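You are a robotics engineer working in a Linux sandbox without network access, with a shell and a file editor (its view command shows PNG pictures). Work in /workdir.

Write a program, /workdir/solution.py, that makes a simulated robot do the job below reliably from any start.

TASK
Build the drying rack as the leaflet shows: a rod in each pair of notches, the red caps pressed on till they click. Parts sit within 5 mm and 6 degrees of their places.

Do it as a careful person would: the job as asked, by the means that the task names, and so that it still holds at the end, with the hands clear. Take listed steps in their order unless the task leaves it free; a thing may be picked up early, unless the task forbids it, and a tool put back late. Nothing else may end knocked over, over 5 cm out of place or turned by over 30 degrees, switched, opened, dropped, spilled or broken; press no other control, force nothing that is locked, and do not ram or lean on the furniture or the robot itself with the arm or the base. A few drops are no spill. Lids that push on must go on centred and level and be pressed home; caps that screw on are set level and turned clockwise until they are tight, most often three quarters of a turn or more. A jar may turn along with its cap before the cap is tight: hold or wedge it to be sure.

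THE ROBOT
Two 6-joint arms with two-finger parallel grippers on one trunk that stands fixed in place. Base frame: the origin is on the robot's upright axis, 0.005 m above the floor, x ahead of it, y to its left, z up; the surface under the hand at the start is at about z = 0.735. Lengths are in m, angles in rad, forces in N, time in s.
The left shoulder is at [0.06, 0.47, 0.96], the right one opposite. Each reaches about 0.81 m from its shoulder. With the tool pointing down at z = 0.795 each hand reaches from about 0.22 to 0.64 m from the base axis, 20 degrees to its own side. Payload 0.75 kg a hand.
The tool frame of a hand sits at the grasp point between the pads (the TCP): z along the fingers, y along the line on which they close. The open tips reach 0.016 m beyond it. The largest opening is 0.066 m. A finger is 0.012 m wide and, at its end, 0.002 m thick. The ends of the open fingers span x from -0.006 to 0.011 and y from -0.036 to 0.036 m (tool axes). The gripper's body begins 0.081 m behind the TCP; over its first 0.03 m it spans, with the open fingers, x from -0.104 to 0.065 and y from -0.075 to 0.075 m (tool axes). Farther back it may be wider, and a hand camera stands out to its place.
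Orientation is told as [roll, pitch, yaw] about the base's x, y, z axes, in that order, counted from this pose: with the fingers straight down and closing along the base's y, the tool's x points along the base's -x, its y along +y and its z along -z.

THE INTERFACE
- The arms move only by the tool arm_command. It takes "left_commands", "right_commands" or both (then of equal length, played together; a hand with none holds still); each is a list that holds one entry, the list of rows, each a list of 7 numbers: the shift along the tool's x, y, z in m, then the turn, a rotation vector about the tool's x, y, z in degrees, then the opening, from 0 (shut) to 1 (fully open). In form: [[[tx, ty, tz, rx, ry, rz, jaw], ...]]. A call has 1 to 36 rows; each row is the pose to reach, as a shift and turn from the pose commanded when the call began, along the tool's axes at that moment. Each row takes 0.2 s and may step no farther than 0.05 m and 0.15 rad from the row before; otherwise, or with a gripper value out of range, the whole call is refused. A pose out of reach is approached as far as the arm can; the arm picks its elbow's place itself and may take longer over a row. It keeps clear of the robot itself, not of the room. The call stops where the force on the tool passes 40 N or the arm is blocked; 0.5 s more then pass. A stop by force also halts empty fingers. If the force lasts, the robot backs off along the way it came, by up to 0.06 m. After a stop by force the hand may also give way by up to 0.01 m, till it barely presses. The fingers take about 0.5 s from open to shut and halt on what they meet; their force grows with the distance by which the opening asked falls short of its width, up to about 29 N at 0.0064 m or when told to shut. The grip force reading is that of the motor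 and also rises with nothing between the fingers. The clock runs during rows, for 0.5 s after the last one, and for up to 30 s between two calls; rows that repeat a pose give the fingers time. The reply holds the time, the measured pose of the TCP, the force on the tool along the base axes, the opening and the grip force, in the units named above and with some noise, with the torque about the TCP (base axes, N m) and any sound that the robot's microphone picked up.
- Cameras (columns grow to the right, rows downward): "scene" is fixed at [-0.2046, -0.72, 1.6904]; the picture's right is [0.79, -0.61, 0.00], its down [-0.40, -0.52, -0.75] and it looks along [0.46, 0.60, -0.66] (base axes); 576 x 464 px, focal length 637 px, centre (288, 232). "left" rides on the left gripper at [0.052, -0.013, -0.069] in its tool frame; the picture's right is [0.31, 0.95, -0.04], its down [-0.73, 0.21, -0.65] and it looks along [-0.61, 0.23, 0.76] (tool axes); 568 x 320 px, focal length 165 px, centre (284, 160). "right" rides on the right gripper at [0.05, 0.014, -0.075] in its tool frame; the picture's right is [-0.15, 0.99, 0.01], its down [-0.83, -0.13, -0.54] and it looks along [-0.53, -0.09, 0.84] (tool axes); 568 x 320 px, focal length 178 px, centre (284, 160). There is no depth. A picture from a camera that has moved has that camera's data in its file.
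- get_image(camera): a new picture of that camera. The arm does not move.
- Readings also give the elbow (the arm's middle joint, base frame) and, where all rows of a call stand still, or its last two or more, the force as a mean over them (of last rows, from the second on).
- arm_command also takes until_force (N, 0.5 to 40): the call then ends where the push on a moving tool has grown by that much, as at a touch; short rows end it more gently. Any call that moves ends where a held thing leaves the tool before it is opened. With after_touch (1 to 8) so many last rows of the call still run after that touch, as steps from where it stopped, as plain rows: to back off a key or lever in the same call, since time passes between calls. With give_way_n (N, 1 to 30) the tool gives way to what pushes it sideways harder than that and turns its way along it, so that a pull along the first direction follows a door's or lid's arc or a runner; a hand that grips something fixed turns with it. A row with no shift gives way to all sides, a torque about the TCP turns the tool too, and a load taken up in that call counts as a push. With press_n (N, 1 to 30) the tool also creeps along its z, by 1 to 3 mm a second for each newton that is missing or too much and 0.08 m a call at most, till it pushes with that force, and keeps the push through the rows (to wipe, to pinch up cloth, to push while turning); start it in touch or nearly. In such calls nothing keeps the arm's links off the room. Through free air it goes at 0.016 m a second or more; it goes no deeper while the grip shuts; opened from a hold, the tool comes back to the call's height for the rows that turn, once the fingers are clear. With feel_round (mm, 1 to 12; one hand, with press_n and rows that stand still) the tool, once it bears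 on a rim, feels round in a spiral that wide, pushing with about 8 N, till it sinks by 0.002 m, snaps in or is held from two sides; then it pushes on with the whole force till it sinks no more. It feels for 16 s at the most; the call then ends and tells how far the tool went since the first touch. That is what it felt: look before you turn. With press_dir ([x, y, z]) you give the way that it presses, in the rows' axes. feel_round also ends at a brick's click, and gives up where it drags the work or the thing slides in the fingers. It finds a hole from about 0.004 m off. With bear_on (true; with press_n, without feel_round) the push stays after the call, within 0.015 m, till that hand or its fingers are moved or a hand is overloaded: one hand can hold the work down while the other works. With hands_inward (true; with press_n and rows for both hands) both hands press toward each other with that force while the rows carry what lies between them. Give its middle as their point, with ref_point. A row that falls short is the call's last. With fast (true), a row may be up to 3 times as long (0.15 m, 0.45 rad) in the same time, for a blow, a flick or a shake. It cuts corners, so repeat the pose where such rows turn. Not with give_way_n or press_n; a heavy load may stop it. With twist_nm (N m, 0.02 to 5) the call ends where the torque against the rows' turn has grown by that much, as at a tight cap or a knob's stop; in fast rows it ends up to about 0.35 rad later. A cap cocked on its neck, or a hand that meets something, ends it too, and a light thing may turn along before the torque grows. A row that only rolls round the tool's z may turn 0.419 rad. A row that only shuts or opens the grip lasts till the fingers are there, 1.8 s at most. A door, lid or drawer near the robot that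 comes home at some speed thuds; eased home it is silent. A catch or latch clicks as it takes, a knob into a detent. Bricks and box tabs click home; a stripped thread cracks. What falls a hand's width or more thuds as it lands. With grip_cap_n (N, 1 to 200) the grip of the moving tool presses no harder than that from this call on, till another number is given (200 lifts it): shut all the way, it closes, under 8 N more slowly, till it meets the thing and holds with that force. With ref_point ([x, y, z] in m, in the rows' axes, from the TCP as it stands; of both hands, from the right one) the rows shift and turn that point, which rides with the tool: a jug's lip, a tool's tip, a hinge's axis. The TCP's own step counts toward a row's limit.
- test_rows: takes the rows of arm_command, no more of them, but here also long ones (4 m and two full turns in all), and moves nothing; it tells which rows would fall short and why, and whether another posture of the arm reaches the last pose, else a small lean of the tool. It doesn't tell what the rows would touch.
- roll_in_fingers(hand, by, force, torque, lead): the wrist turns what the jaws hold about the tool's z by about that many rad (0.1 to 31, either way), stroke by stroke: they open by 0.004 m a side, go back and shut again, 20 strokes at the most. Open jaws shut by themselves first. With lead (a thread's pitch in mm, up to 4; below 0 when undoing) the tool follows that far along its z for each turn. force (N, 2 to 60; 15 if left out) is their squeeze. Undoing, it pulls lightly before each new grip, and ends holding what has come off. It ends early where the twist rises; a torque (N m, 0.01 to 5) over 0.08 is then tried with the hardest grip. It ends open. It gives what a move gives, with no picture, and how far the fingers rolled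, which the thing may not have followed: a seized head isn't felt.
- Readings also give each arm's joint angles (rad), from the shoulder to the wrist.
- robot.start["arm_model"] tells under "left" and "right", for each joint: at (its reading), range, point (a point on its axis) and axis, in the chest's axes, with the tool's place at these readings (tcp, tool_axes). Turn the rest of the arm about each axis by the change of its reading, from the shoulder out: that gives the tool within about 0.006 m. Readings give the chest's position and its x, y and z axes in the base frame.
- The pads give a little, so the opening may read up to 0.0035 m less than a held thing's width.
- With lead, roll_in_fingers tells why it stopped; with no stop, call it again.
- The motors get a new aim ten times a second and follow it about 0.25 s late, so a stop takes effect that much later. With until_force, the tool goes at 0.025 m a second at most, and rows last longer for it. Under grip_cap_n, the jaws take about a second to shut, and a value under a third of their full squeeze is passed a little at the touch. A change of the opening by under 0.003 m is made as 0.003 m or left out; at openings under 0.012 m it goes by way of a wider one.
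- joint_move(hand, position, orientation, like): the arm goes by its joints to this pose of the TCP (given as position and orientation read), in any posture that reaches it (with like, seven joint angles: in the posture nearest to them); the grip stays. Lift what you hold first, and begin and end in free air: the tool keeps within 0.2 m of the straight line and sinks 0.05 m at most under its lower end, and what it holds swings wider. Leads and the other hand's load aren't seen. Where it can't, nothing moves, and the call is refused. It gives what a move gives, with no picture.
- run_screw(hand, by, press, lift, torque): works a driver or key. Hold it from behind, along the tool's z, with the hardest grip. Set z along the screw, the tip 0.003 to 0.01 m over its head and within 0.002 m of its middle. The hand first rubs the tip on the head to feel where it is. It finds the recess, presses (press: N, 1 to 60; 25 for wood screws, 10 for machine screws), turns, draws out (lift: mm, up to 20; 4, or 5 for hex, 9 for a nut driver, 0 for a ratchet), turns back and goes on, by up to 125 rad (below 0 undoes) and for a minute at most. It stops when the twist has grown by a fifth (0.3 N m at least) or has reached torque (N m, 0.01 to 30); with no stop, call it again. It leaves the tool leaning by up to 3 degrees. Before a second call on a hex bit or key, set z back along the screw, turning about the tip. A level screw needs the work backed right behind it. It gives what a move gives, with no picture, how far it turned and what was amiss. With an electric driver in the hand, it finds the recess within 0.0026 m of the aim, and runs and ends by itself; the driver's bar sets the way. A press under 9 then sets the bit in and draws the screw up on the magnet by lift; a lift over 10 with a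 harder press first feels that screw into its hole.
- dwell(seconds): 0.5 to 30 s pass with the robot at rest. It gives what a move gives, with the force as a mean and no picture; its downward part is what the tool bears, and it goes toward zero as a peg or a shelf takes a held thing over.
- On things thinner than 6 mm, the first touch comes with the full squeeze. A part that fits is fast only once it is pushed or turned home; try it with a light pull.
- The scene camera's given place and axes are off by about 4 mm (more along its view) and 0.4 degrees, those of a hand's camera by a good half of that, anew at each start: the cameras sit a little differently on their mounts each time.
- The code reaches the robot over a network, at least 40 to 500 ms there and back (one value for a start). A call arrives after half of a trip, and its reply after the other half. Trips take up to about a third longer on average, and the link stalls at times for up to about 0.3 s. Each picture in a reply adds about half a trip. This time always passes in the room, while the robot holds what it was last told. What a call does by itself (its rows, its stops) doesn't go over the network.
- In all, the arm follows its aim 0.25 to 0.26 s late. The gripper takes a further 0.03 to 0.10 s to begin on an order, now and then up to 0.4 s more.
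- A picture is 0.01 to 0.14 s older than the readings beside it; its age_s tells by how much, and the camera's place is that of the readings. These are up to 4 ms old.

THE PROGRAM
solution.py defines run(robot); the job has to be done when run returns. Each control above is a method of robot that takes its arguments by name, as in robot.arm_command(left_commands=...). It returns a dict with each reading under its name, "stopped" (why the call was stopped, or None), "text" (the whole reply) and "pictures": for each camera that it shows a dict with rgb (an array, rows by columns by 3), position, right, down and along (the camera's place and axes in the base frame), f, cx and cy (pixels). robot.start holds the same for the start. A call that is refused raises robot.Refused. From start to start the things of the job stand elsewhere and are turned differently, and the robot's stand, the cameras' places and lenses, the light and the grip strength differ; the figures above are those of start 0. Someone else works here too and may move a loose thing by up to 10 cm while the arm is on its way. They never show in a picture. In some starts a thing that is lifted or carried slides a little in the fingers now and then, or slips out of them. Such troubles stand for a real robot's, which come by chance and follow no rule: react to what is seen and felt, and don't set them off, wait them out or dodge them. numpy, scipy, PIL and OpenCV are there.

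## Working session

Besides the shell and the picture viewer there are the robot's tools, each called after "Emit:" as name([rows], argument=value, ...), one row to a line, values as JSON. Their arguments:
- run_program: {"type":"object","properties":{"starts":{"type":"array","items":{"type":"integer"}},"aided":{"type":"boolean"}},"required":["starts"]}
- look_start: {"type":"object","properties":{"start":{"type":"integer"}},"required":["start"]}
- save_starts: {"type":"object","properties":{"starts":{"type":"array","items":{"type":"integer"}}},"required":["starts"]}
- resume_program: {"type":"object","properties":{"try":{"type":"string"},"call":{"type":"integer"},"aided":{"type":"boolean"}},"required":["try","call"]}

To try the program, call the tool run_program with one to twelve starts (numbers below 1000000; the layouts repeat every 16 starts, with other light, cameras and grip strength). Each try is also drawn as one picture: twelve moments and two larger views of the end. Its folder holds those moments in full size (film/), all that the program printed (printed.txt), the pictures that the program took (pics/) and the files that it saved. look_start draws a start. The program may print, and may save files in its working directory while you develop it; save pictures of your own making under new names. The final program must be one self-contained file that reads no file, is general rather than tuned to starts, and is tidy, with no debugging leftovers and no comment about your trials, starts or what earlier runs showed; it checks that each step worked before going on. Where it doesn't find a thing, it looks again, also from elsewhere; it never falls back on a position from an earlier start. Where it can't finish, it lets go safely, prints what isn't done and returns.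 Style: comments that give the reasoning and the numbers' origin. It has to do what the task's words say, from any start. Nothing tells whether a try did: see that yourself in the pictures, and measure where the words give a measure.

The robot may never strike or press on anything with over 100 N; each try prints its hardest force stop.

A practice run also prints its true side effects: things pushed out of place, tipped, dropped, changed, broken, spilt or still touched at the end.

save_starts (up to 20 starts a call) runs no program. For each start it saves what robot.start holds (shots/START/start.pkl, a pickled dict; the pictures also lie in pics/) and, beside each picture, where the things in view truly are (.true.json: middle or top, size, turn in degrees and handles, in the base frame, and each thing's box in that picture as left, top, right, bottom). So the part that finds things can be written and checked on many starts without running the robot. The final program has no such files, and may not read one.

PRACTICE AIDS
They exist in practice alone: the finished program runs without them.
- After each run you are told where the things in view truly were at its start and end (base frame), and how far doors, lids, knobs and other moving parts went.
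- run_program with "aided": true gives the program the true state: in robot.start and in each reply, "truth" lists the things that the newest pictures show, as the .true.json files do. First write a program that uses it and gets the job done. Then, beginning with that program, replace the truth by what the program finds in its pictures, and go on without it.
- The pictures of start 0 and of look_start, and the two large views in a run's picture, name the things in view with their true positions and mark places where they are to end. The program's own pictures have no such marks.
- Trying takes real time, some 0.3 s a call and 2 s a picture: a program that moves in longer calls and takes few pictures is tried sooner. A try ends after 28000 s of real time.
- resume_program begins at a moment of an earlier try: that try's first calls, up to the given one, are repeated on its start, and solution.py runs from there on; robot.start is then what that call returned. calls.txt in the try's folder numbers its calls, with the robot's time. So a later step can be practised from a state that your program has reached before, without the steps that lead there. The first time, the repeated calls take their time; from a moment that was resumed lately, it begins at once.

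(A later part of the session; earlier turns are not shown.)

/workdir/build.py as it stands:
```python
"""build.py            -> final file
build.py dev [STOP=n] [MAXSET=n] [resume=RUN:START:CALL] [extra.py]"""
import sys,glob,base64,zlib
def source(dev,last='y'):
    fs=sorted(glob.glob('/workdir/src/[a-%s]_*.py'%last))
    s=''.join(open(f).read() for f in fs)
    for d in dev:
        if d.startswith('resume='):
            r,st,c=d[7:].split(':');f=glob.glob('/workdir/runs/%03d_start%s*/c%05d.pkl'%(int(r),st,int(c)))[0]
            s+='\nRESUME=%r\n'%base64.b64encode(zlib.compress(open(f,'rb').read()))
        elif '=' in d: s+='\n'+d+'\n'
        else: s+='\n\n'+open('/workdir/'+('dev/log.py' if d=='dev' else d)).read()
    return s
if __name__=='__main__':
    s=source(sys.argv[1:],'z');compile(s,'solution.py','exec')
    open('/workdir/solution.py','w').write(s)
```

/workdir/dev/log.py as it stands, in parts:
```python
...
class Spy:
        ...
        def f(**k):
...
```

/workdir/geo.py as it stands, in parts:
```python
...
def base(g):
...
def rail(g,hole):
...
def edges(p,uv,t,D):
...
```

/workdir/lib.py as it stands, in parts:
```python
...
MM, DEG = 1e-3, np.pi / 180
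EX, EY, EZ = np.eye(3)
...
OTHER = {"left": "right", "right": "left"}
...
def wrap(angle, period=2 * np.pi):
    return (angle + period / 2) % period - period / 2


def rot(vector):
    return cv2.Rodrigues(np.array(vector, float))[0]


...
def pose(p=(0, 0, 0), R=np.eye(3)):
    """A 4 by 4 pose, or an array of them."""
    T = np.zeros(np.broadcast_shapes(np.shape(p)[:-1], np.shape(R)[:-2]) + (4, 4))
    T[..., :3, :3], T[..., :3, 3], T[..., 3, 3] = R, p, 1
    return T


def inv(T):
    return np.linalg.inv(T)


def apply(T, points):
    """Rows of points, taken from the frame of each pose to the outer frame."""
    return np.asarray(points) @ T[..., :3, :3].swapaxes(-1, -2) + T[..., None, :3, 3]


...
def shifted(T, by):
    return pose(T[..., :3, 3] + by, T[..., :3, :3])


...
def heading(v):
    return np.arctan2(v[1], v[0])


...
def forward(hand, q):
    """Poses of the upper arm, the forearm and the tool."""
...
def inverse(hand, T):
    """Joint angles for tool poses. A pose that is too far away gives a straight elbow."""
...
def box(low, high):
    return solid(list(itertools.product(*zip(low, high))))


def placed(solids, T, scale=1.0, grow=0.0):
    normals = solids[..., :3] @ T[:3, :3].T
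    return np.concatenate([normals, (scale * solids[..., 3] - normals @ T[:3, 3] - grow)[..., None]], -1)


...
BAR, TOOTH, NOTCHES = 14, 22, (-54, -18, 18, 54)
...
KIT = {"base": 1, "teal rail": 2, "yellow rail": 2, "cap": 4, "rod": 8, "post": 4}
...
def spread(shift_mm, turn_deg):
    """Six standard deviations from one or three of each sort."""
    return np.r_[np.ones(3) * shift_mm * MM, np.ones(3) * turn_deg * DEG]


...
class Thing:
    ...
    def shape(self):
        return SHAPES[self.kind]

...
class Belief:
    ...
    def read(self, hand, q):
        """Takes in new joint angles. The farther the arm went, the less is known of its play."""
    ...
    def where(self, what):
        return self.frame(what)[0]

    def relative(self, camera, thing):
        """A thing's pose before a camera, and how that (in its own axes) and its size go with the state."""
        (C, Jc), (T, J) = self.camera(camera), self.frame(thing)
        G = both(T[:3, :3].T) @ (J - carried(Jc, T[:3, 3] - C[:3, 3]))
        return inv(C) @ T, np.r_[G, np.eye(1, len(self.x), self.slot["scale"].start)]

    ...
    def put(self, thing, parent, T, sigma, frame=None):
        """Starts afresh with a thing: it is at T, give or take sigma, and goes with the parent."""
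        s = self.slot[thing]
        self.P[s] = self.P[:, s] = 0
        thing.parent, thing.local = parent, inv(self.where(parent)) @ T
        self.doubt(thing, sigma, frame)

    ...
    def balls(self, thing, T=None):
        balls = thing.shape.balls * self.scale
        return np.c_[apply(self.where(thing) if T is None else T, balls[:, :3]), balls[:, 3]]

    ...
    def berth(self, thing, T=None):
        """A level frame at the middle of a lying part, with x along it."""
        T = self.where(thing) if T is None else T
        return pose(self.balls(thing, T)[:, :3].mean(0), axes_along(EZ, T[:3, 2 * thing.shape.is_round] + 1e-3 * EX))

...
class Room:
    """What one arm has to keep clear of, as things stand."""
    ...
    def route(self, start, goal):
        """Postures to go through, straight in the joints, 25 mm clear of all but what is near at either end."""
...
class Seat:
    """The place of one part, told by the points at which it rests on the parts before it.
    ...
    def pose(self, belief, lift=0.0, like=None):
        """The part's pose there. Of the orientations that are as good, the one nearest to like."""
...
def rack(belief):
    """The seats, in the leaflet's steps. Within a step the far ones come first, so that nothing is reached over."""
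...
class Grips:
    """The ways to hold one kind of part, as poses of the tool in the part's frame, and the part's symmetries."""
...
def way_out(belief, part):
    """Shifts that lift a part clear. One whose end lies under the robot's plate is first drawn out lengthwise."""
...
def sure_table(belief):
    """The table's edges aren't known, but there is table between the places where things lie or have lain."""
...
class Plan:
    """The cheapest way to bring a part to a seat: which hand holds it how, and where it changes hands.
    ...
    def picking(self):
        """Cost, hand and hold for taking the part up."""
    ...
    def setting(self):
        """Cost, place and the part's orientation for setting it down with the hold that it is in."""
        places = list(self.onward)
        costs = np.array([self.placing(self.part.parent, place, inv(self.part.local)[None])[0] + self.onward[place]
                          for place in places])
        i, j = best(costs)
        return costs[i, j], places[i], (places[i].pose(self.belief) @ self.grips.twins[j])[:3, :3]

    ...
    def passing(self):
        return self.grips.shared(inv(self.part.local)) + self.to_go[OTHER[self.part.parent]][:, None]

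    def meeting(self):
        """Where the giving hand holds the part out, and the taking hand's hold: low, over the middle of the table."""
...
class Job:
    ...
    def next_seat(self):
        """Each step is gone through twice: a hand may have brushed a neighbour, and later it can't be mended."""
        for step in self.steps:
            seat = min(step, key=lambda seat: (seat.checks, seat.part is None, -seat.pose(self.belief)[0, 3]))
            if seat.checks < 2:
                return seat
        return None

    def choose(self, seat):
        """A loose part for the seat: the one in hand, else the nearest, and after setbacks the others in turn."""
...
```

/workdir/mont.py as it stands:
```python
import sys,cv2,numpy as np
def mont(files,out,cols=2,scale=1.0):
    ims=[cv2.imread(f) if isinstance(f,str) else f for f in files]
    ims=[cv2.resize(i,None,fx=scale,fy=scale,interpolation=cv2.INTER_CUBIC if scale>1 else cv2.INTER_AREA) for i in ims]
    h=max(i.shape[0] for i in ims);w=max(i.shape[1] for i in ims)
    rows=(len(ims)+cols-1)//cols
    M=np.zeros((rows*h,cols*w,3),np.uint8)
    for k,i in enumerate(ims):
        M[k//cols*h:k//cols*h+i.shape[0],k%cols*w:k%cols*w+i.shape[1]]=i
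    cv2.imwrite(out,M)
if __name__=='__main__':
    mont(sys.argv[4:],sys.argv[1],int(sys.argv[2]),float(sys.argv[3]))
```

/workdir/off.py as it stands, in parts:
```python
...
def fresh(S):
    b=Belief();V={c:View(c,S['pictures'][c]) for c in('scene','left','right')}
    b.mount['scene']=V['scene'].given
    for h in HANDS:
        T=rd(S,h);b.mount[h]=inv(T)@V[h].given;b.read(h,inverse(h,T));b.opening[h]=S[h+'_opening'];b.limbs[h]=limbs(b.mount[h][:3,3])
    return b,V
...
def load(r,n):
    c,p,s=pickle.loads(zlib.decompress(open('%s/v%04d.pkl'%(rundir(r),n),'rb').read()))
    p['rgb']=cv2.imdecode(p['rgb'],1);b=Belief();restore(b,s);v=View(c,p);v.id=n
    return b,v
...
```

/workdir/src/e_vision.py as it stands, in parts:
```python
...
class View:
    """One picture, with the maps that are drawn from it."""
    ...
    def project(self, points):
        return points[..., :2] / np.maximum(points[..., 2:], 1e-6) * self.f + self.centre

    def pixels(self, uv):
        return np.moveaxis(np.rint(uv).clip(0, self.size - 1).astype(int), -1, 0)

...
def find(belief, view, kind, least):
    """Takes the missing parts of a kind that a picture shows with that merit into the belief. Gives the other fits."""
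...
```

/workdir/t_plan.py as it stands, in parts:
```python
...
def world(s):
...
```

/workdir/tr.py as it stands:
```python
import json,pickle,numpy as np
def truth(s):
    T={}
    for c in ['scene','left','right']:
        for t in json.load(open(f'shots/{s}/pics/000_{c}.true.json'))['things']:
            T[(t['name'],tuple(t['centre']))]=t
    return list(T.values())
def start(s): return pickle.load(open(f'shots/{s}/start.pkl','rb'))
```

```bash
cd /workdir && cat src/i_*.py; cat t_route.py; cat t_plan.py
```

```text
# ---------------------------------------------------------------- choosing grips

PAD = np.array([1.5, 0, 9.5]) * MM  # where on the pads a part is held: the tips then reach 6.5 mm past its middle
STANDOFF = 0.055                    # where a hand waits and looks, back along its fingers
TIPS = np.array([(x, y, 16) for x in (-4, 7) for y in (-1000, 1000)]) * MM  # y in half openings
# The gripper as a few balls (x, y, z, radius), to tell quickly whether two of them fit on one part.
GRIPPER = np.array([(1, 0, 6, 20), (0, 0, -20, 34), (0, 0, -55, 47), (0, 50, -94, 38), (0, -50, -94, 38),
                    (0, 0, -140, 58), (0, 0, -200, 60), (-80, 0, -115, 45), (48, 0, -77, 36)]) * MM


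class Grips:
    """The ways to hold one kind of part, as poses of the tool in the part's frame, and the part's symmetries."""

    def __init__(self, belief, kind):
        shape = SHAPES[kind]
        across, down = rot(-90 * DEG * EY), rot(np.pi * EX)
        self.twins = pose(R=turns(EZ, np.arange(24) * np.pi / 12 if shape.is_round else [0, np.pi]))
        leans = range(-45, 46, 15)
        # Each spot: its place, how the tool stands to it, the leans, and by how many mm the grip may be shallower,
        # to keep the tips off the bare table or a tray's rim. Posts and rods are taken between their cradles.
        if kind == "post":
            spots = [((0, 0, s), across, range(-42, 43, 7), 3.2) for s in (61, 68, 112, 126)]
        elif kind == "rod":
            spots = [((0, 0, s), across, leans, 3.2) for s in (0, 32, 64)]
            self.twins = np.r_[self.twins, self.twins @ pose(R=down)]
        elif kind == "cap":
            spots = [((0, 0, 12 + min(lean / 14, 3)), down, [lean], 3.5 - lean / 40) for lean in range(0, 90, 8)]
            spots += [((0, 0, 5), down, [134], 0)]  # for one that lies on its head
        else:  # from above, from the side and from below; the teeth are as high as the bar is wide
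            spots = [((x, 0, 10.5), down, leans, 6.5 * (x < 70)) for x in (0, 36, 76)]
            spots += [((x, 0, 11), rot(90 * DEG * EX), leans, 0) for x in (-36, 0, 36)]
            spots += [((x, 0, 8), np.eye(3), (-30, 0, 30), 0) for x in (0, 76)]
        grips = []
        for spot, R, angles, shallower in spots:
            for lean, facing, rise in itertools.product(np.array(angles) * DEG, (0, np.pi), {0, shallower}):
                if not rise or kind == "cap" or abs(lean) < (1 if shape.is_round else 40) * DEG:
                    dip = 4 * abs(np.sin(lean)) * (rise > 6)  # a leaning fingertip reaches lower with its corner
                    place = (np.array(spot) * belief.scale - (rise + dip) * R[:, 2]) * MM
                    grips.append((pose(place, R @ rot(lean * EY) @ rot(facing * EZ)) @ pose(-PAD),
                                  0.3 * np.sin(lean) ** 2 + bool(rise) * (1.5 if shape.is_round else 0.2)))
        self.width = shape.width * belief.scale
        self.opening = self.width + (0.013 if shape.paint == "wood" else 0.009)
        balls, edges = shape.balls * belief.scale, shape.edges[:, :3] * belief.scale
        grips = [grip for grip in grips if all(self.roomy(arm, grip[0], balls, edges) for arm in belief.limbs.values())]
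        self.holds = np.array([H for H, _ in grips])
        lever = norm(apply(self.holds, [PAD])[:, 0] - balls[:, :3].mean(0))
        self.effort = np.array([cost for _, cost in grips]) + 5 * lever
        self.passing = np.array([self.shared(H).min(1) for H in self.holds])

    def roomy(self, arm, hold, balls, edges):
        """Whether only the pads touch a part that is held so."""
        links, edges = [hold] * 3, edges[abs(apply(inv(hold), edges)[:, 1]) > self.width / 2 + MM]
        for limb in (limb for limb in arm if limb.link == 2):
            body = placed(limb.solid[None], limb.frame(links, self.width - 0.008))
            gaps = outside(body, edges) - 0.002 if limb.finger else outside(body, balls[:, :3]) - balls[:, 3] - 0.007
            if np.any(gaps < 0):
                return False
        return True

    def shared(self, hold):
        """The cost of taking a part over from that hold, by each hold and twin. Hands best come from opposite sides."""
        others = inv(hold) @ self.twins @ self.holds[:, None]
        balls = apply(others, GRIPPER[:, :3])
        gaps = (norm(balls[..., None, :] - GRIPPER[:, :3]) - GRIPPER[:, 3] - GRIPPER[:, 3:]).min((-1, -2))
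        return np.where(gaps > 0.01, 2 + 0.4 * others[..., 2, 2] + np.exp(-gaps / 0.015), np.inf)


def way_out(belief, part):
    """Shifts that lift a part clear. One whose end lies under the robot's plate is first drawn out lengthwise."""
    balls = belief.balls(part)
    under = 0.215 - balls[:, 0].min()  # the plate reaches to 0.19 m
    along = unit((balls[balls[:, 0].argmax(), :3] - balls[balls[:, 0].argmin(), :3]) * (1, 1, 0) + 1e-4 * EX)
    if under < 0:
        return [0.025 * EZ, 0.06 * EZ]
    out = under * (along / along[0] if along[0] > 0.6 else EX)
    return [0.017 * EZ, out + 0.017 * EZ, out + 0.06 * EZ]


def jaw_gap(tools, opening, points):
    """How far some points are from the fingers' ends and from the space between them."""
    jaws = solid([(x * MM, side * (opening / 2 + y * MM), z * MM)
                  for z, *xs, _, y in FINGER[:3] for x in xs for side in (-1, 1)])
    nearest = points[np.argsort(norm(points - tools[:, :3, 3].mean(0)))[:150]]
    return np.array([outside(jaws[None], local).min(initial=Room.FAR) for local in apply(inv(tools), nearest)])


def pinch_gap(belief, grips, part, tools):
    """How far the upper rails are from fingers that hold a cap. It is no wider than they are."""
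    rails = [rail for rail in belief.on(belief.base) if rail.kind == "yellow rail" and part.kind == "cap"]
    edges = [apply(belief.where(rail), rail.shape.edges[:, :3] * belief.scale) for rail in rails]
    return jaw_gap(tools, grips.width - 3 * MM, np.concatenate(edges)) if rails else np.full(len(tools), Room.FAR)


def rate(belief, grips, hand, part, T, shifts, holds=None):
    """The cost of each hold and twin on a part at T: the hand comes and goes along its fingers, or with the shifts."""
    spare = 1.0 if holds is None else 0.5  # a hold that is already taken isn't given up for a hair's breadth
    tools = T @ grips.twins @ (grips.holds if holds is None else holds)[:, None]
    stations = [tools @ pose(-back * EZ) for back in (0, 0.02, STANDOFF)] + [shifted(tools, by) for by in shifts]
    q = inverse(hand, shifted(np.array(stations), -belief[hand, "stand"]))
    read = q - belief[hand, "zero"]
    balls = belief.balls(part, T)
    tips = apply(tools, TIPS * (1, grips.opening / 2 + 0.002, 1))[..., 2].min(-1)
    floor = min((balls[:, 2] - balls[:, 3]).min(), belief.table + TRAY_FLOOR)
    ok = in_range(read, spare).all(0) & (abs(q - q[0]).max((0, -1)) < 0.9) & (tips > floor + 1.5 * MM * spare)
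    gaps, room = np.full(ok.shape, Room.FAR), Room(belief, hand, [part], other_arm=False)
    least = (3 * spare - 2.5) * MM
    for postures in q:
        if ok.any():
            gaps[ok] = np.minimum(gaps[ok], room.gaps(postures[ok], grips.opening))
            ok &= gaps > least
    if ok.any():
        gaps[ok] = np.minimum(gaps[ok], pinch_gap(belief, grips, part, tools[ok]) - 3 * MM * spare)
        ok &= gaps > least
    # Tips below the trays' rims are a risk, and all the more where a rim was seen or they have met something.
    low = np.square((belief.table + TRAY_RIM - tips) / 0.005).clip(0, 1) * (tips < belief.table + TRAY_RIM)
    costs = 0.4 * strain(read).max(0) + 1.5 * np.exp(-gaps.clip(0) / 0.004) + (0.7 + 3 * len(part.snags)) * low
    if ok.any() and part.rims is not None:
        costs[ok] += (3 - jaw_gap(tools[ok], grips.opening, part.rims) / MM).clip(0) * (0.5 + low[ok])
    for snag in part.snags:
        unlike = norm(tools[..., :3, 3] - snag[:3, 3]) + 0.02 * norm(np.cross(tools[..., :3, 1], snag[:3, 1]))
        costs += 1.5 * (unlike < 0.015)
    return np.where(ok, costs, np.inf)


def sure_table(belief):
    """The table's edges aren't known, but there is table between the places where things lie or have lain."""
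    corners = []
    for thing in belief.things:
        berth = belief.berth(thing) if thing.parent == "table" else thing.origin
        if berth is not None:
            x, y = thing.shape.length / 2, thing.shape.width / 2
            corners += list(apply(berth, list(itertools.product((-x, x), (-y, y), (0,))))[:, :2])
    return ConvexHull(corners).equations


def resting_place(belief, grips, part):
    """A pose to lay a held part down in: the one it came from, where it can't roll, or else a free spot near that."""
    rests = sized(np.array(part.shape.lying + part.shape.tumbled), belief.scale)
    solids, borders = belief.solids(belief.on("table")), sure_table(belief)
    for scatter in np.linspace(0, 0.5, 1500):
        x, y = (part.origin[:2, 3] + scatter * DICE.normal(size=2)).clip((0.25, -0.65), (0.72, 0.65))
        z = belief.table + 0.02 + min(scatter, 0.02)  # higher, if the part has slid and the tips stand out below it
        berth = pose((x, y, z), rot(8 * scatter * DICE.normal() * EZ) @ part.origin[:3, :3])
        for T in berth @ rests:
            balls = belief.balls(part, T)
            overhang = (balls[:, :2] @ borders[:, :2].T + borders[:, 2]).max()
            if overhang < 0.015 and np.all(outside(solids, balls[:, :3]) > balls[:, 3] + 3 * MM):
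                costs = rate(belief, grips, part.parent, part, T, [0.05 * EZ], inv(part.local)[None])[0]
                if costs.min() < 5 + 100 * scatter:
                    return T @ grips.twins[costs.argmin()]
    raise Setback("no place to lay the %s down" % part.kind)


def best(costs):
    return np.unravel_index(np.argmin(costs), costs.shape)


class Plan:
    """The cheapest way to bring a part to a seat: which hand holds it how, and where it changes hands.

    stops are places where it may be set down on the way, to be taken anew.
    """

    def __init__(self, belief, grips, part, seat, stops=()):
        self.belief, self.grips, self.part, self.seat = belief, grips, part, seat
        # After a setback chance has a say, so that the same thing isn't tried again and again.
        effort = grips.effort + min(1.5, 0.4 * seat.setbacks) * DICE.random(len(grips.holds))
        at = {place: {hand: self.placing(hand, place).min(1) for hand in HANDS} for place in (seat, *stops)}
        self.onward = {seat: 0}                                  # the cost still to come from each place
        self.to_go = {hand: effort + np.inf for hand in HANDS}   # and from each hold
        for _ in range(4):
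            self.to_go = {hand: effort + np.min([(grips.passing + self.to_go[OTHER[hand]]).min(1),
                                                 *(at[place][hand] + cost for place, cost in self.onward.items())], 0)
                          for hand in HANDS}
            for stop in stops:
                self.onward[stop] = 1 + min((at[stop][hand] + self.to_go[hand]).min() for hand in HANDS)

    def placing(self, hand, seat, holds=None):
        """A hold is the better, the nearer its camera is to where the part goes in, and if it sees that place."""
        belief = self.belief
        T = seat.pose(belief, seat.rest)
        lifts = np.linspace(0, seat.hover - seat.rest, int(seat.hover / 0.04) + 2)[1:, None] * EZ
        tools = T @ (self.grips.holds if holds is None else holds)
        rays = apply(inv(tools), seat.points(belief, -0.01)) - belief.mount[hand][:3, 3]
        # The picture is clear from its upper edge to the fingertips.
        blind = np.all((rays[..., 0] > 0.15 * rays[..., 2]) | (rays[..., 0] < -0.5 * rays[..., 2]), 1)
        sight = (0.012 * norm(rays).max(1) + 0.001 * blind * (len(seat.mates) == 1)) / seat.leeway
        return rate(belief, self.grips, hand, self.part, T, lifts, holds) + sight[:, None]

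    def picking(self):
        """Cost, hand and hold for taking the part up."""
        belief, grips, T, choices = self.belief, self.grips, self.belief.where(self.part), []
        for hand in HANDS:
            costs = rate(belief, grips, hand, self.part, T, way_out(belief, self.part))
            # No hold takes a cap from its head to its post. It is laid on its side first.
            to_go = grips.effort if self.part.kind == "cap" and T[2, 2] < -0.7 else self.to_go[hand]
            costs += to_go[:, None] + min(0.6, 0.2 * self.seat.setbacks) * DICE.random(costs.shape)
            i, j = best(costs)
            choices.append((costs[i, j], hand, grips.twins[j] @ grips.holds[i]))
        return min(choices, key=lambda choice: choice[0])

    def setting(self):
        """Cost, place and the part's orientation for setting it down with the hold that it is in."""
        places = list(self.onward)
        costs = np.array([self.placing(self.part.parent, place, inv(self.part.local)[None])[0] + self.onward[place]
                          for place in places])
        i, j = best(costs)
        return costs[i, j], places[i], (places[i].pose(self.belief) @ self.grips.twins[j])[:3, :3]

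    def pressing(self):
        """The hand, and its pose that sets the lowest edge of the fingertips on a cap, as steeply as can be."""
        belief, grips, choices = self.belief, self.grips, []
        R = grips.holds[grips.holds[:, 2, 2] < 0, :3, :3]
        edge = TIPS.mean(0) - 5.5 * MM * (6 * R[:, 2, :1]).clip(-1, 1) * EX
        touches = pose(CAP_HEIGHT * MM * belief.scale * EZ, R) @ pose(-edge)
        for hand in HANDS:
            costs = rate(belief, grips, hand, self.part, self.seat.pose(belief), [self.seat.hover * EZ], touches)
            costs += 2 * R[:, 2, :1] ** 2 + 0.3 * self.seat.setbacks * DICE.random(costs.shape)
            i, j = best(costs)
            choices.append((costs[i, j], hand, grips.twins[j] @ touches[i]))
        cost, hand, touch = min(choices, key=lambda choice: choice[0])
        if cost == np.inf:
            raise Setback("no hand reaches the top of the cap")
        return hand, touch

    def passing(self):
        return self.grips.shared(inv(self.part.local)) + self.to_go[OTHER[self.part.parent]][:, None]

    def meeting(self):
        """Where the giving hand holds the part out, and the taking hand's hold: low, over the middle of the table."""
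        belief, part, n = self.belief, self.part, 2500
        giver, taker = part.parent, OTHER[part.parent]
        costs = self.passing()
        i, j = np.unravel_index(np.argsort(costs, None)[:80], costs.shape)
        holds = self.grips.twins[j] @ self.grips.holds[i]
        spots = DICE.uniform((0.3, -0.15, 0.08), (0.55, 0.15, 0.36), (n, 3)) + belief.table * EZ
        lean, roll = DICE.normal(size=(2, n, 3))
        R = axes_along(unit(spots - SHOULDER[giver]) - 0.3 * EZ + 0.5 * lean, roll)
        offers = pose(spots - R @ belief.balls(part, part.local)[:, :3].mean(0), R)
        q = inverse(giver, shifted(offers, -belief[giver, "stand"]))
        keep = np.flatnonzero(in_range(q - belief[giver, "zero"]))[:700]
        keep = keep[Room(belief, giver, other_arm=False).gaps(q[keep]) > 0.035]
        tools = {giver: offers[keep, None], taker: offers[keep, None] @ part.local @ holds}
        total = costs[i, j] + (2 * norm(spots[keep] - belief.middle(belief.base))
                               + 0.06 * abs(q[keep] - belief.posture(giver)).max(1))[:, None]
        for hand in HANDS:
            read = inverse(hand, np.array([tools[hand], tools[hand] @ pose(-STANDOFF * EZ)])) - belief[hand, "zero"]
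            smooth = in_range(read).all(0) & (abs(read[0] - read[1]).max(-1) < 0.6)
            total = total + np.where(smooth, 0.5 * strain(read).max(0), np.inf)
        room = Room(belief, taker, [part], other_arm=False)
        fixed = room.balls
        for a, b in zip(*np.unravel_index(np.argsort(total, None)[:300], total.shape)):
            way = inverse(taker, np.array([tools[taker][a, b] @ pose(-back * EZ) for back in (0, STANDOFF)]))
            room.balls = fixed
            if total[a, b] < np.inf and room.gaps(way, Arms.FULL_OPENING).min() > 0.03:
                room.balls = belief.arm_balls(giver, q[keep[a]])
                if room.gaps(way, self.grips.opening).min() > 0.012:
                    return offers[keep[a]], holds[b]
        raise Setback("no room to pass the %s from hand to hand" % part.kind)
from t_plan import *
import importlib.util
sp=importlib.util.spec_from_file_location('old','tmp/final_025.py');old=importlib.util.module_from_spec(sp);sp.loader.exec_module(old)
rad=lambda q: .06*np.cos(q[...,1])+.3*np.sin(q[...,1])+.3*np.sin(q[...,1]+q[...,2])
for s in map(int,sys.argv[1:]):
    b=world(s);j=Job.__new__(Job);j.belief=b;j.steps=rack(b);j.seats=sum(j.steps,[]);g=Grips(b,'rod');res={'old':[],'new':[]}
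    b.read('right',np.array([-.25,.5,1.1,0,1.54,0]));b.opening['left']=.01
    while (seat:=j.next_seat()):
        part=j.choose(seat)
        if part.kind=='rod':
            T=b.where(part);c,h,H=Plan(b,g,part,seat).picking();a=inverse(h,shifted(T@H,way_out(b,part)[-1]))
            part.parent,part.local=h,inv(H);c,pl,like=Plan(b,g,part,seat).setting()
            if c<np.inf:
              e=inverse(h,seat.pose(b,seat.hover,like)@H)
              for name,R in(('old',old.Room),('new',Room)):
                for _ in range(6):
                    t=time.time()
                    try: r=R(b,h).route(a,e);res[name].append((min(rad(np.linspace(x,y,30)).min() for x,y in zip(r,r[1:])),time.time()-t))
                    except Exception as x: res[name].append((np.nan,time.time()-t))
        b.put(part,b.base,seat.pose(b),spread(0,0));seat.part=part;seat.checks=2
    for n,r in res.items():
        r=np.array(r);print(s,n,len(r),'fail',np.isnan(r[:,0]).sum(),'least radial',np.sort(r[:,0])[:4]*1000,'s',r[:,1].max().round(1),flush=True)
"""feasibility of all plans from the true layouts"""
from off import *
def world(s):
    b,V=fresh(start(s));T=truth(s);tb=[t for t in T if 'base' in t['name']][0];k=tb['size'][0]/.29
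    b.x[b.slot['scale']]=np.log(k);b.x[b.slot['table']]=tb['foot_top_z'][0]-.738;z=spread(.1,.01)
    for t in T:
        kind=[n for n in KIT if all(w in t['name'].split() for w in n.split())][0];th=b.missing(kind)[0];R=rot(t['yaw']*DEG*EZ);c=np.array(t['centre'])
        if kind in('post','rod'): R=R@rot(90*DEG*EX)*1;R=R@rot(np.pi*EX) if kind=='post' else R;P=pose(c-(kind=='post')*.098*k*R[:,2],R)
        else:
            if 'rail' in kind: R=R@rot(90*DEG*EZ)
            P=pose([*c[:2],t['foot_top_z'][0]],R)
        b.put(th,'table',P,z)
    rods=sorted([t for t in b.known() if t.kind=='rod'],key=lambda t:b.middle(t)[1])
    b.put(b.missing('rod')[0],'table',shifted(b.where(rods[-1]),b.middle(rods[-1])-b.middle(rods[-2])),z)
    ps=sorted([t for t in b.known() if t.kind=='post' or 'rail' in t.kind],key=lambda t:b.middle(t)[0]);a,e=b.middle(ps[0]),b.middle(ps[-1]);n=np.cross(unit((e-a)*[1,1,0]),EZ)
    for f in (0,.4,.75,1): p=a+f*(e-a)+n*.125*k;b.put(b.missing('cap')[0],'table',pose([*p[:2],b.table+.005]),z)
    return b
def descr(H):
    return 'at%s z%s x%s'%((apply(H,[PAD])[0]/MM).round().astype(int),H[:3,2].round(1),H[:3,0].round(1))
if __name__=='__main__':
  for s in map(int,sys.argv[1:]):
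    b=world(s);j=Job.__new__(Job);j.belief=b;j.steps=rack(b);j.seats=sum(j.steps,[]);t0=time.time()
    j.grips={k:Grips(b,k) for k in list(KIT)[1:]};o='%d %s'%(s,b.where(b.base)[:2,3]);last=None
    while (seat:=j.next_seat()):
        part=j.choose(seat);g=j.grips[part.kind]
        stops=[Seat("cap", [(rail, (x, 0, TOOTH))]) for x in (-36,0,36) for rail in j.seats if part.kind == "cap" and rail.kind == "yellow rail"]
        p=Plan(b,g,part,seat,stops);c,h,H=p.picking();w=h[0]
        while c<np.inf and stops and len(w)<8:
            part.parent,part.local=h,inv(H);_,pl,_=p.setting()
            if pl is seat: break
            b.put(part,'table',pl.pose(b),spread(0,0));_,h,H=p.picking();w+='_'+h[0]
        if c<np.inf:
            part.parent,part.local=h,inv(H)
            while p.passing().min()<p.setting()[0]:
                try: X,H=p.meeting()
                except Setback: w+='!';break
                h=OTHER[h];part.parent,part.local=h,inv(H);w+=h[0]
            if 'rail' in part.kind: w+='(%s%d)'%('side' if abs(H[2,1])>.5 else 'top' if apply(H,[PAD])[0,2]<.014 else 'sh',apply(H,[PAD])[0,0]/MM)
            if 'post' in part.kind: w+='(%d%s)'%(apply(H,[PAD])[0,2]/MM,'v^'[int(H[2,0]>0)])
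        o+=(' | ' if part.kind!=last else ' ')+'%s%.1f'%(w,c);last=part.kind
        b.put(part,b.base,seat.pose(b),spread(0,0));seat.part=part;seat.checks=2
    print(o,'%.0fs'%(time.time()-t0),flush=True)
print('MB',__import__('resource').getrusage(0).ru_maxrss//1000)
```

```bash
cd /workdir && python - <<'E'
import glob
L=[l.split() for l in open('runs/032_start206/calls.txt')]
P=sorted((int(f.split('/')[-1].split('_')[0]),f.split('/')[-1]) for f in glob.glob('runs/032_start206/pics/*.png'))[3:]
k=0;out=[]
for l in L:
    s=' '.join(l[:2])+' '+l[3][:3]
    if l[3]=='get_image': s+=' '+P[k][1];k+=1
    if 300<int(l[0])<335: out.append(s)
print('; '.join(out))
E
ls runs/032_start206 runs/032_start206/film; cat off.py | head -60; cat t_cal.py | head -40
```

```text
301 585.7 arm; 302 586.9 arm; 303 588.2 arm; 304 589.8 arm; 305 591.6 arm; 306 594.6 arm; 307 595.8 joi; 308 597.2 arm; 309 600.1 arm; 310 600.6 get 347_scene.png; 311 608.1 arm; 312 608.6 get 349_left.png; 313 614.6 arm; 314 615.0 get 351_left.png; 315 621.2 arm; 316 626.8 arm; 317 628.1 arm; 318 628.6 get 355_right.png; 319 631.3 arm; 320 635.6 arm; 321 636.1 get 359_right.png; 322 638.0 arm; 323 639.2 arm; 324 639.7 get 362_right.png; 325 641.5 arm; 326 642.7 arm; 327 643.9 arm; 328 645.2 arm; 329 646.9 arm; 330 648.6 arm; 331 654.4 arm; 332 654.9 get 370_scene.png; 333 655.6 get 371_right.png; 334 663.0 arm
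runs/032_start206:
calls.txt
film
film.png
pics
printed.txt
solution.py

runs/032_start206/film:
00_0s.png
01_98s.png
02_402s.png
03_565s.png
04_777s.png
05_1215s.png
06_1442s.png
07_1761s.png
08_1942s.png
09_2122s.png
10_2538s.png
11_2662s.png
import build
open('/workdir/lib.py','w').write(build.source([]))
import lib
from lib import *
from mont import mont
from tr import truth,start
import pickle,time,sys,glob
np.set_printoptions(precision=2,suppress=True,linewidth=200)
def rd(r,h): return pose(r[h+'_position'],Rotation.from_euler('xyz',r[h+'_orientation']).as_matrix()@np.diag([-1.,1,-1]))
def fresh(S):
    b=Belief();V={c:View(c,S['pictures'][c]) for c in('scene','left','right')}
    b.mount['scene']=V['scene'].given
    for h in HANDS:
        T=rd(S,h);b.mount[h]=inv(T)@V[h].given;b.read(h,inverse(h,T));b.opening[h]=S[h+'_opening'];b.limbs[h]=limbs(b.mount[h][:3,3])
    return b,V
def overlay(b,v,z=2,things=None,arms=False):
    im=cv2.resize(v.rgb[:,:,::-1],None,fx=z,fy=z,interpolation=cv2.INTER_CUBIC)
    for t in things or b.known():
        f=Fitter(b,v,t)
        if f.choose_visible():
            for u in (f.samples()[0]+.5)*z-.5: cv2.circle(im,(int(round(u[0])),int(round(u[1]))),1 if z>3 else 0,(255,0,200),-1)
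    if arms:
        C=b.camera(v.camera)[0]
        for h in HANDS:
            L=[shifted(T,b[h,'stand']) for T in forward(h,b.posture(h))]
            for l in b.limbs[h]:
                if h==v.camera and not l.finger: continue
                P=apply(inv(C)@l.frame(L,b.opening[h]),l.skin);P=P[P[:,2]>.005]
                if len(P)>2: cv2.polylines(im,[cv2.convexHull(((v.project(P)+.5)*z).astype(np.int32))],True,(0,255,0))
    return im
import zlib
_src=open('/workdir/dev/log.py').read();exec(_src[_src.index('def state'):_src.index('class Spy')])
def rundir(r):
    if '/' in str(r): return r
    a=str(r).split(':');return sorted(glob.glob('/workdir/runs/%s_start%s'%(('%03d'%int(a[0]),a[1]) if len(a)>1 else ('*',a[0]))))[-1]
def load(r,n):
    c,p,s=pickle.loads(zlib.decompress(open('%s/v%04d.pkl'%(rundir(r),n),'rb').read()))
    p['rgb']=cv2.imdecode(p['rgb'],1);b=Belief();restore(b,s);v=View(c,p);v.id=n
    return b,v
def label(im,t): cv2.putText(im,str(t),(5,18),0,.6,(0,255,0),2);return im
def job(r,c=None):
    f=sorted(glob.glob(rundir(r)+'/c[0-9]*.pkl'));f=f[-1] if c is None else [x for x in f if int(x[-9:-4])<=c][-1]
    s=pickle.load(open(f,'rb'));j=Job.__new__(Job);b=j.belief=Belief();restore(b,s['b']);j.steps=rack(b);j.seats=sum(j.steps,[])
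    for seat,(p,d,n) in zip(j.seats,s['seats']): seat.part,seat.checks=None if p is None else b.things[p],d
    j.grips={k:Grips(b,k) for k in list(KIT)[1:]}
    return j,b
from off import *
# camera pose from the base alone (true scale, true base pose), against the reading
for s in (32,33,34,37,42):
    tb=[t for t in truth(s%16) if 'base' in t['name']][0];k=tb['size'][0]/.29
    bf,_=load('8:%d'%s,14);B=bf.where(bf.base);B[:3,3]=[*tb['centre'][:2],tb['foot_top_z'][0]]
    for n in range(2,14):
        b0,v=load('8:%d'%s,n);b,_=load('8:%d'%s,14);h=v.camera
        b.read(h,b0.reading[h]);T0=b.relative(h,b.base)[0];b.P*=0;b.doubt(b.base,spread(2,.7));f=Fitter(b,v,b.base);r=f.run()
        T=f.T@nudge(f.u[:6]);res=gap(inv(T0),inv(T))/spread(1,1)
        T[:3,3]*=k/b.scale;tool=B@inv(T)@inv(b.mount[h]);rdg=forward(h,b.reading[h])[2]
        g=gap(rdg,tool)
        print(s,h[0],b.reading[h],'%.2f'%r.support,'res',res,'world',g[:3]/MM,'wrist',(apply(tool,[-.2*EZ])-apply(rdg,[-.2*EZ]))[0]/MM)
```

```bash
cd /workdir && cat > t_over.py <<'E'
"""how far carried parts go beyond the hull of the things on the table"""
from t_plan import *
def path(b,h,part,a,e,borders):
    t=time.time()
    try: r=Room(b,h).route(a,e)
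    except Setback: return [np.nan]*4+[time.time()-t]
    q=np.concatenate([np.linspace(x,y,30) for x,y in zip(r,r[1:])]);m=apply(forward(h,q)[2],[b.balls(part,part.local)[:,:3].mean(0)])[:,0]
    o=(m[:,:2]@borders[:,:2].T+borders[:,2]).max(1)
    return o.max(),max(o[0],o[-1]),m[:,2].max()-max(m[0,2],m[-1,2]),len(r),time.time()-t
ASIDE={'right':np.array([-.25,.5,1.1,0,1.54,0]),'left':np.array([.25,.5,1.1,0,1.54,0])}
for s in map(int,sys.argv[1:]):
    b=world(s);j=Job.__new__(Job);j.belief=b;j.steps=rack(b);j.seats=sum(j.steps,[])
    B=b.where(b.base);facing = pose(B[:3, 3], rot(0.6 * wrap(heading(B[:3, 1]), np.pi) * EZ))
    b.leaflet = placed(box((0, -0.22, 0.06), (0.1, 0.22, 0.4))[None], facing @ pose(0.17 * EX, rot(35 * DEG * EY)))
    j.grips={k:Grips(b,k) for k in list(KIT)[1:]};borders=sure_table(b) if 'sure_table' in globals() else b.sure_table();borders=borders[borders[:,0]<.5];res=[];bad=[]
    def go(h,part,a,e):
        b.opening[h]=j.grips[part.kind].width;b.read(OTHER[h],ASIDE[OTHER[h]])
        for _ in range(2):
            res.append(path(b,h,part,a,e,borders))
            if res[-1][0]>max(0,res[-1][1])+.01: bad.append('%s%.0f'%(part.kind[:3],res[-1][0]*100))
    while (seat:=j.next_seat()):
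        part=j.choose(seat);g=j.grips[part.kind]
        stops=[Seat("cap", [(rail, (x, 0, TOOTH))]) for x in (-36,0,36) for rail in j.seats if part.kind == "cap" and rail.kind == "yellow rail"]
        p=Plan(b,g,part,seat,stops);c,h,H=p.picking();part.origin=b.berth(part)
        if c<np.inf:
            a=inverse(h,shifted(b.where(part)@H,way_out(b,part)[-1]));part.parent,part.local=h,inv(H);b.read(h,a)
            while p.passing().min()<p.setting()[0]:
                try: X,H=p.meeting()
                except Setback: break
                go(h,part,a,inverse(h,X));a=inverse(OTHER[h],X@part.local@H)
                h=OTHER[h];part.parent,part.local=h,inv(H);b.read(h,a)
            c,pl,like=p.setting()
            if c<np.inf: go(h,part,a,inverse(h,pl.pose(b,pl.hover,like)@H))
        b.put(part,b.base,seat.pose(b),spread(0,0));seat.part=part;seat.checks=2
    r=np.array(res);print(s,len(r),'fail',np.isnan(r[:,0]).sum(),'ends max %.0f'%(np.nanmax(r[:,1])*100),'detours',(r[:,3]>2).sum(),'rise %.0f'%(np.nanmax(r[:,2])*100),'s %.1f %.1f'%(r[:,4].sum(),r[:,4].max()),' '.join(bad),flush=True)
E
export OMP_NUM_THREADS=1; python -c "import off"; (timeout 560 python t_over.py 14 0 1 2 3 4 5 6 > tmp/o1.txt 2>&1 &  sleep 3; timeout 555 python t_over.py 7 8 9 10 11 12 13 15 > tmp/o2.txt 2>&1; wait); cat tmp/o1.txt tmp/o2.txt
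```

```text
MB 82
14 46 fail 0 ends max 6 detours 46 rise 38 s 11.0 1.0 pos2 tea12 rod2 yel8 yel3 yel13 yel9 yel10 cap1 cap5 rod6
0 48 fail 0 ends max -1 detours 42 rise 56 s 7.1 0.5 pos5 cap5 cap8 cap5
1 46 fail 0 ends max -1 detours 42 rise 23 s 7.4 0.4 cap1
2 48 fail 0 ends max -1 detours 42 rise 37 s 9.0 0.7 tea11 tea2 cap7
3 44 fail 0 ends max -1 detours 42 rise 42 s 9.7 0.6 tea13 tea13 rod3 yel19 yel10 cap9 cap10
4 46 fail 0 ends max 9 detours 46 rise 45 s 9.3 0.7 pos9 pos15 tea10 tea10 yel14 yel14
5 50 fail 0 ends max -1 detours 48 rise 36 s 8.8 0.5 tea9 tea3 yel8
6 44 fail 0 ends max -1 detours 42 rise 42 s 9.7 0.6 tea3 rod1 rod2 yel9 yel6 yel13 cap2 cap3
MB 82
7 42 fail 0 ends max -1 detours 40 rise 53 s 8.6 0.4 rod10 cap1
8 52 fail 0 ends max 6 detours 50 rise 46 s 9.9 0.6 pos2 tea10 tea1 rod3 rod2 cap12 rod10
9 46 fail 0 ends max -1 detours 42 rise 49 s 8.2 0.6 cap5
10 46 fail 0 ends max -1 detours 42 rise 39 s 9.1 0.8 pos11 tea9 tea4 yel3 yel2
11 44 fail 0 ends max -1 detours 42 rise 39 s 8.7 0.7 tea7 cap6 cap1
12 46 fail 0 ends max -1 detours 46 rise 33 s 9.4 0.6 pos2 tea7 tea6 tea9 yel17 yel20 yel2 cap5 rod4 rod8
13 46 fail 0 ends max -1 detours 44 rise 47 s 9.5 0.6 pos2 tea8 yel6 yel3 cap8
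15 46 fail 0 ends max 3 detours 42 rise 29 s 8.6 0.7 tea1 tea1 cap5 cap10 rod5
```

```bash
cd /workdir && cat > t_moved.py <<'E'
from off import *
import json
def view(f):
    c=json.load(open(f[:-4]+'.json'));c['rgb']=cv2.imread(f)[:,:,::-1];return View('scene',c)
out=[]
for d in sorted(glob.glob('runs/02[569]_start*')+glob.glob('runs/03[12]_start*')):
    fs=sorted((int(f.split('/')[-1].split('_')[0]),f) for f in glob.glob(d+'/pics/*scene.png'))
    if len(fs)<4: continue
    a,e=view(fs[2][1]),view(fs[3][1]);b,_=fresh(start(0));b.mount['scene']=a.given
    b.read('right',np.array([-1.5,-.9,2.5,0,1.54,0]));b.read('left',np.array([1.5,-.9,2.5,0,1.54,0]))
    find(b,a,'base',1)
    if not b.base.parent: print(d,'nobase');continue
    pts=apply(b.relative('scene',b.base)[0],b.base.shape.edges[:,:3]*b.scale)
    x,y=a.pixels(a.project(pts));s=np.sqrt([v.slopes[y,x,0] for v in(a,e)])
    out.append((s.min(0).sum()/s.max(0).sum(),d[-3:],fs[2][0],fs[3][0],'moved' in open(d+'/printed.txt').read()))
print(' '.join('%.2f:%s(%d-%d)%s'%(*o[:4],'M'*o[4]) for o in sorted(out)))
E
OMP_NUM_THREADS=1 python t_moved.py; grep -h "left the tool" runs/*/printed.txt | cut -c1-90 | sort | uniq -c
```

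```text
runs/032_start202 nobase
0.12:203(9-50) 0.15:201(9-50)M 0.17:197(9-56)M 0.19:194(9-52)M 0.95:175(9-48) 0.95:178(9-51) 0.95:172(9-45) 0.96:183(9-53) 0.96:173(9-51) 0.97:176(9-45) 0.97:185(9-53) 0.97:192(9-55) 0.97:174(9-48) 0.98:168(8-47) 0.98:187(9-51) 0.98:182(9-45) 0.98:196(9-47) 0.98:199(9-49) 0.98:200(9-48) 0.98:189(9-46) 0.98:170(6-43) 0.98:193(9-46) 0.98:171(9-47) 0.98:188(9-53) 0.98:204(9-47) 0.98:206(9-51) 0.98:205(6-48) 0.98:177(9-48) 0.98:169(9-49) 0.98:179(9-47) 0.98:176(9-49) 0.98:186(9-50) 0.98:190(9-54) 0.99:191(9-47) 0.99:195(9-47) 0.99:180(9-52) 0.99:198(9-55) 0.99:184(9-54) 0.99:181(9-53)
      1 Setback: the right arm stopped: stopped in row 1 (right hand): the held thing left the too
      1 Setback: the right arm stopped: stopped in row 11 (right hand): the held thing left the to
      1 Setback: the right arm stopped: stopped in row 3 (right hand): the held thing left the too
      2 Setback: the right arm stopped: stopped in row 4 (right hand): the held thing left the too
      1 Setback: the right arm stopped: stopped in row 5 (right hand): the held thing left the too
      1 Setback: the right arm stopped: stopped in row 6 (right hand): the held thing left the too
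      1 Setback: the right arm stopped: stopped in row 7 (right hand): the held thing left the too
      1 Setback: the right arm stopped: stopped in row 8 (right hand): the held thing left the too
      1 Trying again: the right arm stopped: stopped in row 3 (right hand): the held thing left th
      1 Trying again: the right arm stopped: stopped in row 4 (right hand): the held thing left th
      1 right t 262.9 wall 3.0 err mm [-14.5  -5.   -0.6] deg [-0.4   0.11 -0.11] F [-1.6, -0.9, 0
      1 right t 59.6 wall 2.1 err mm [-2.2 -1.1 23.6] deg [-0.37 -0.19 -0.53] F [-0.4, -0.3, -0.7]
```

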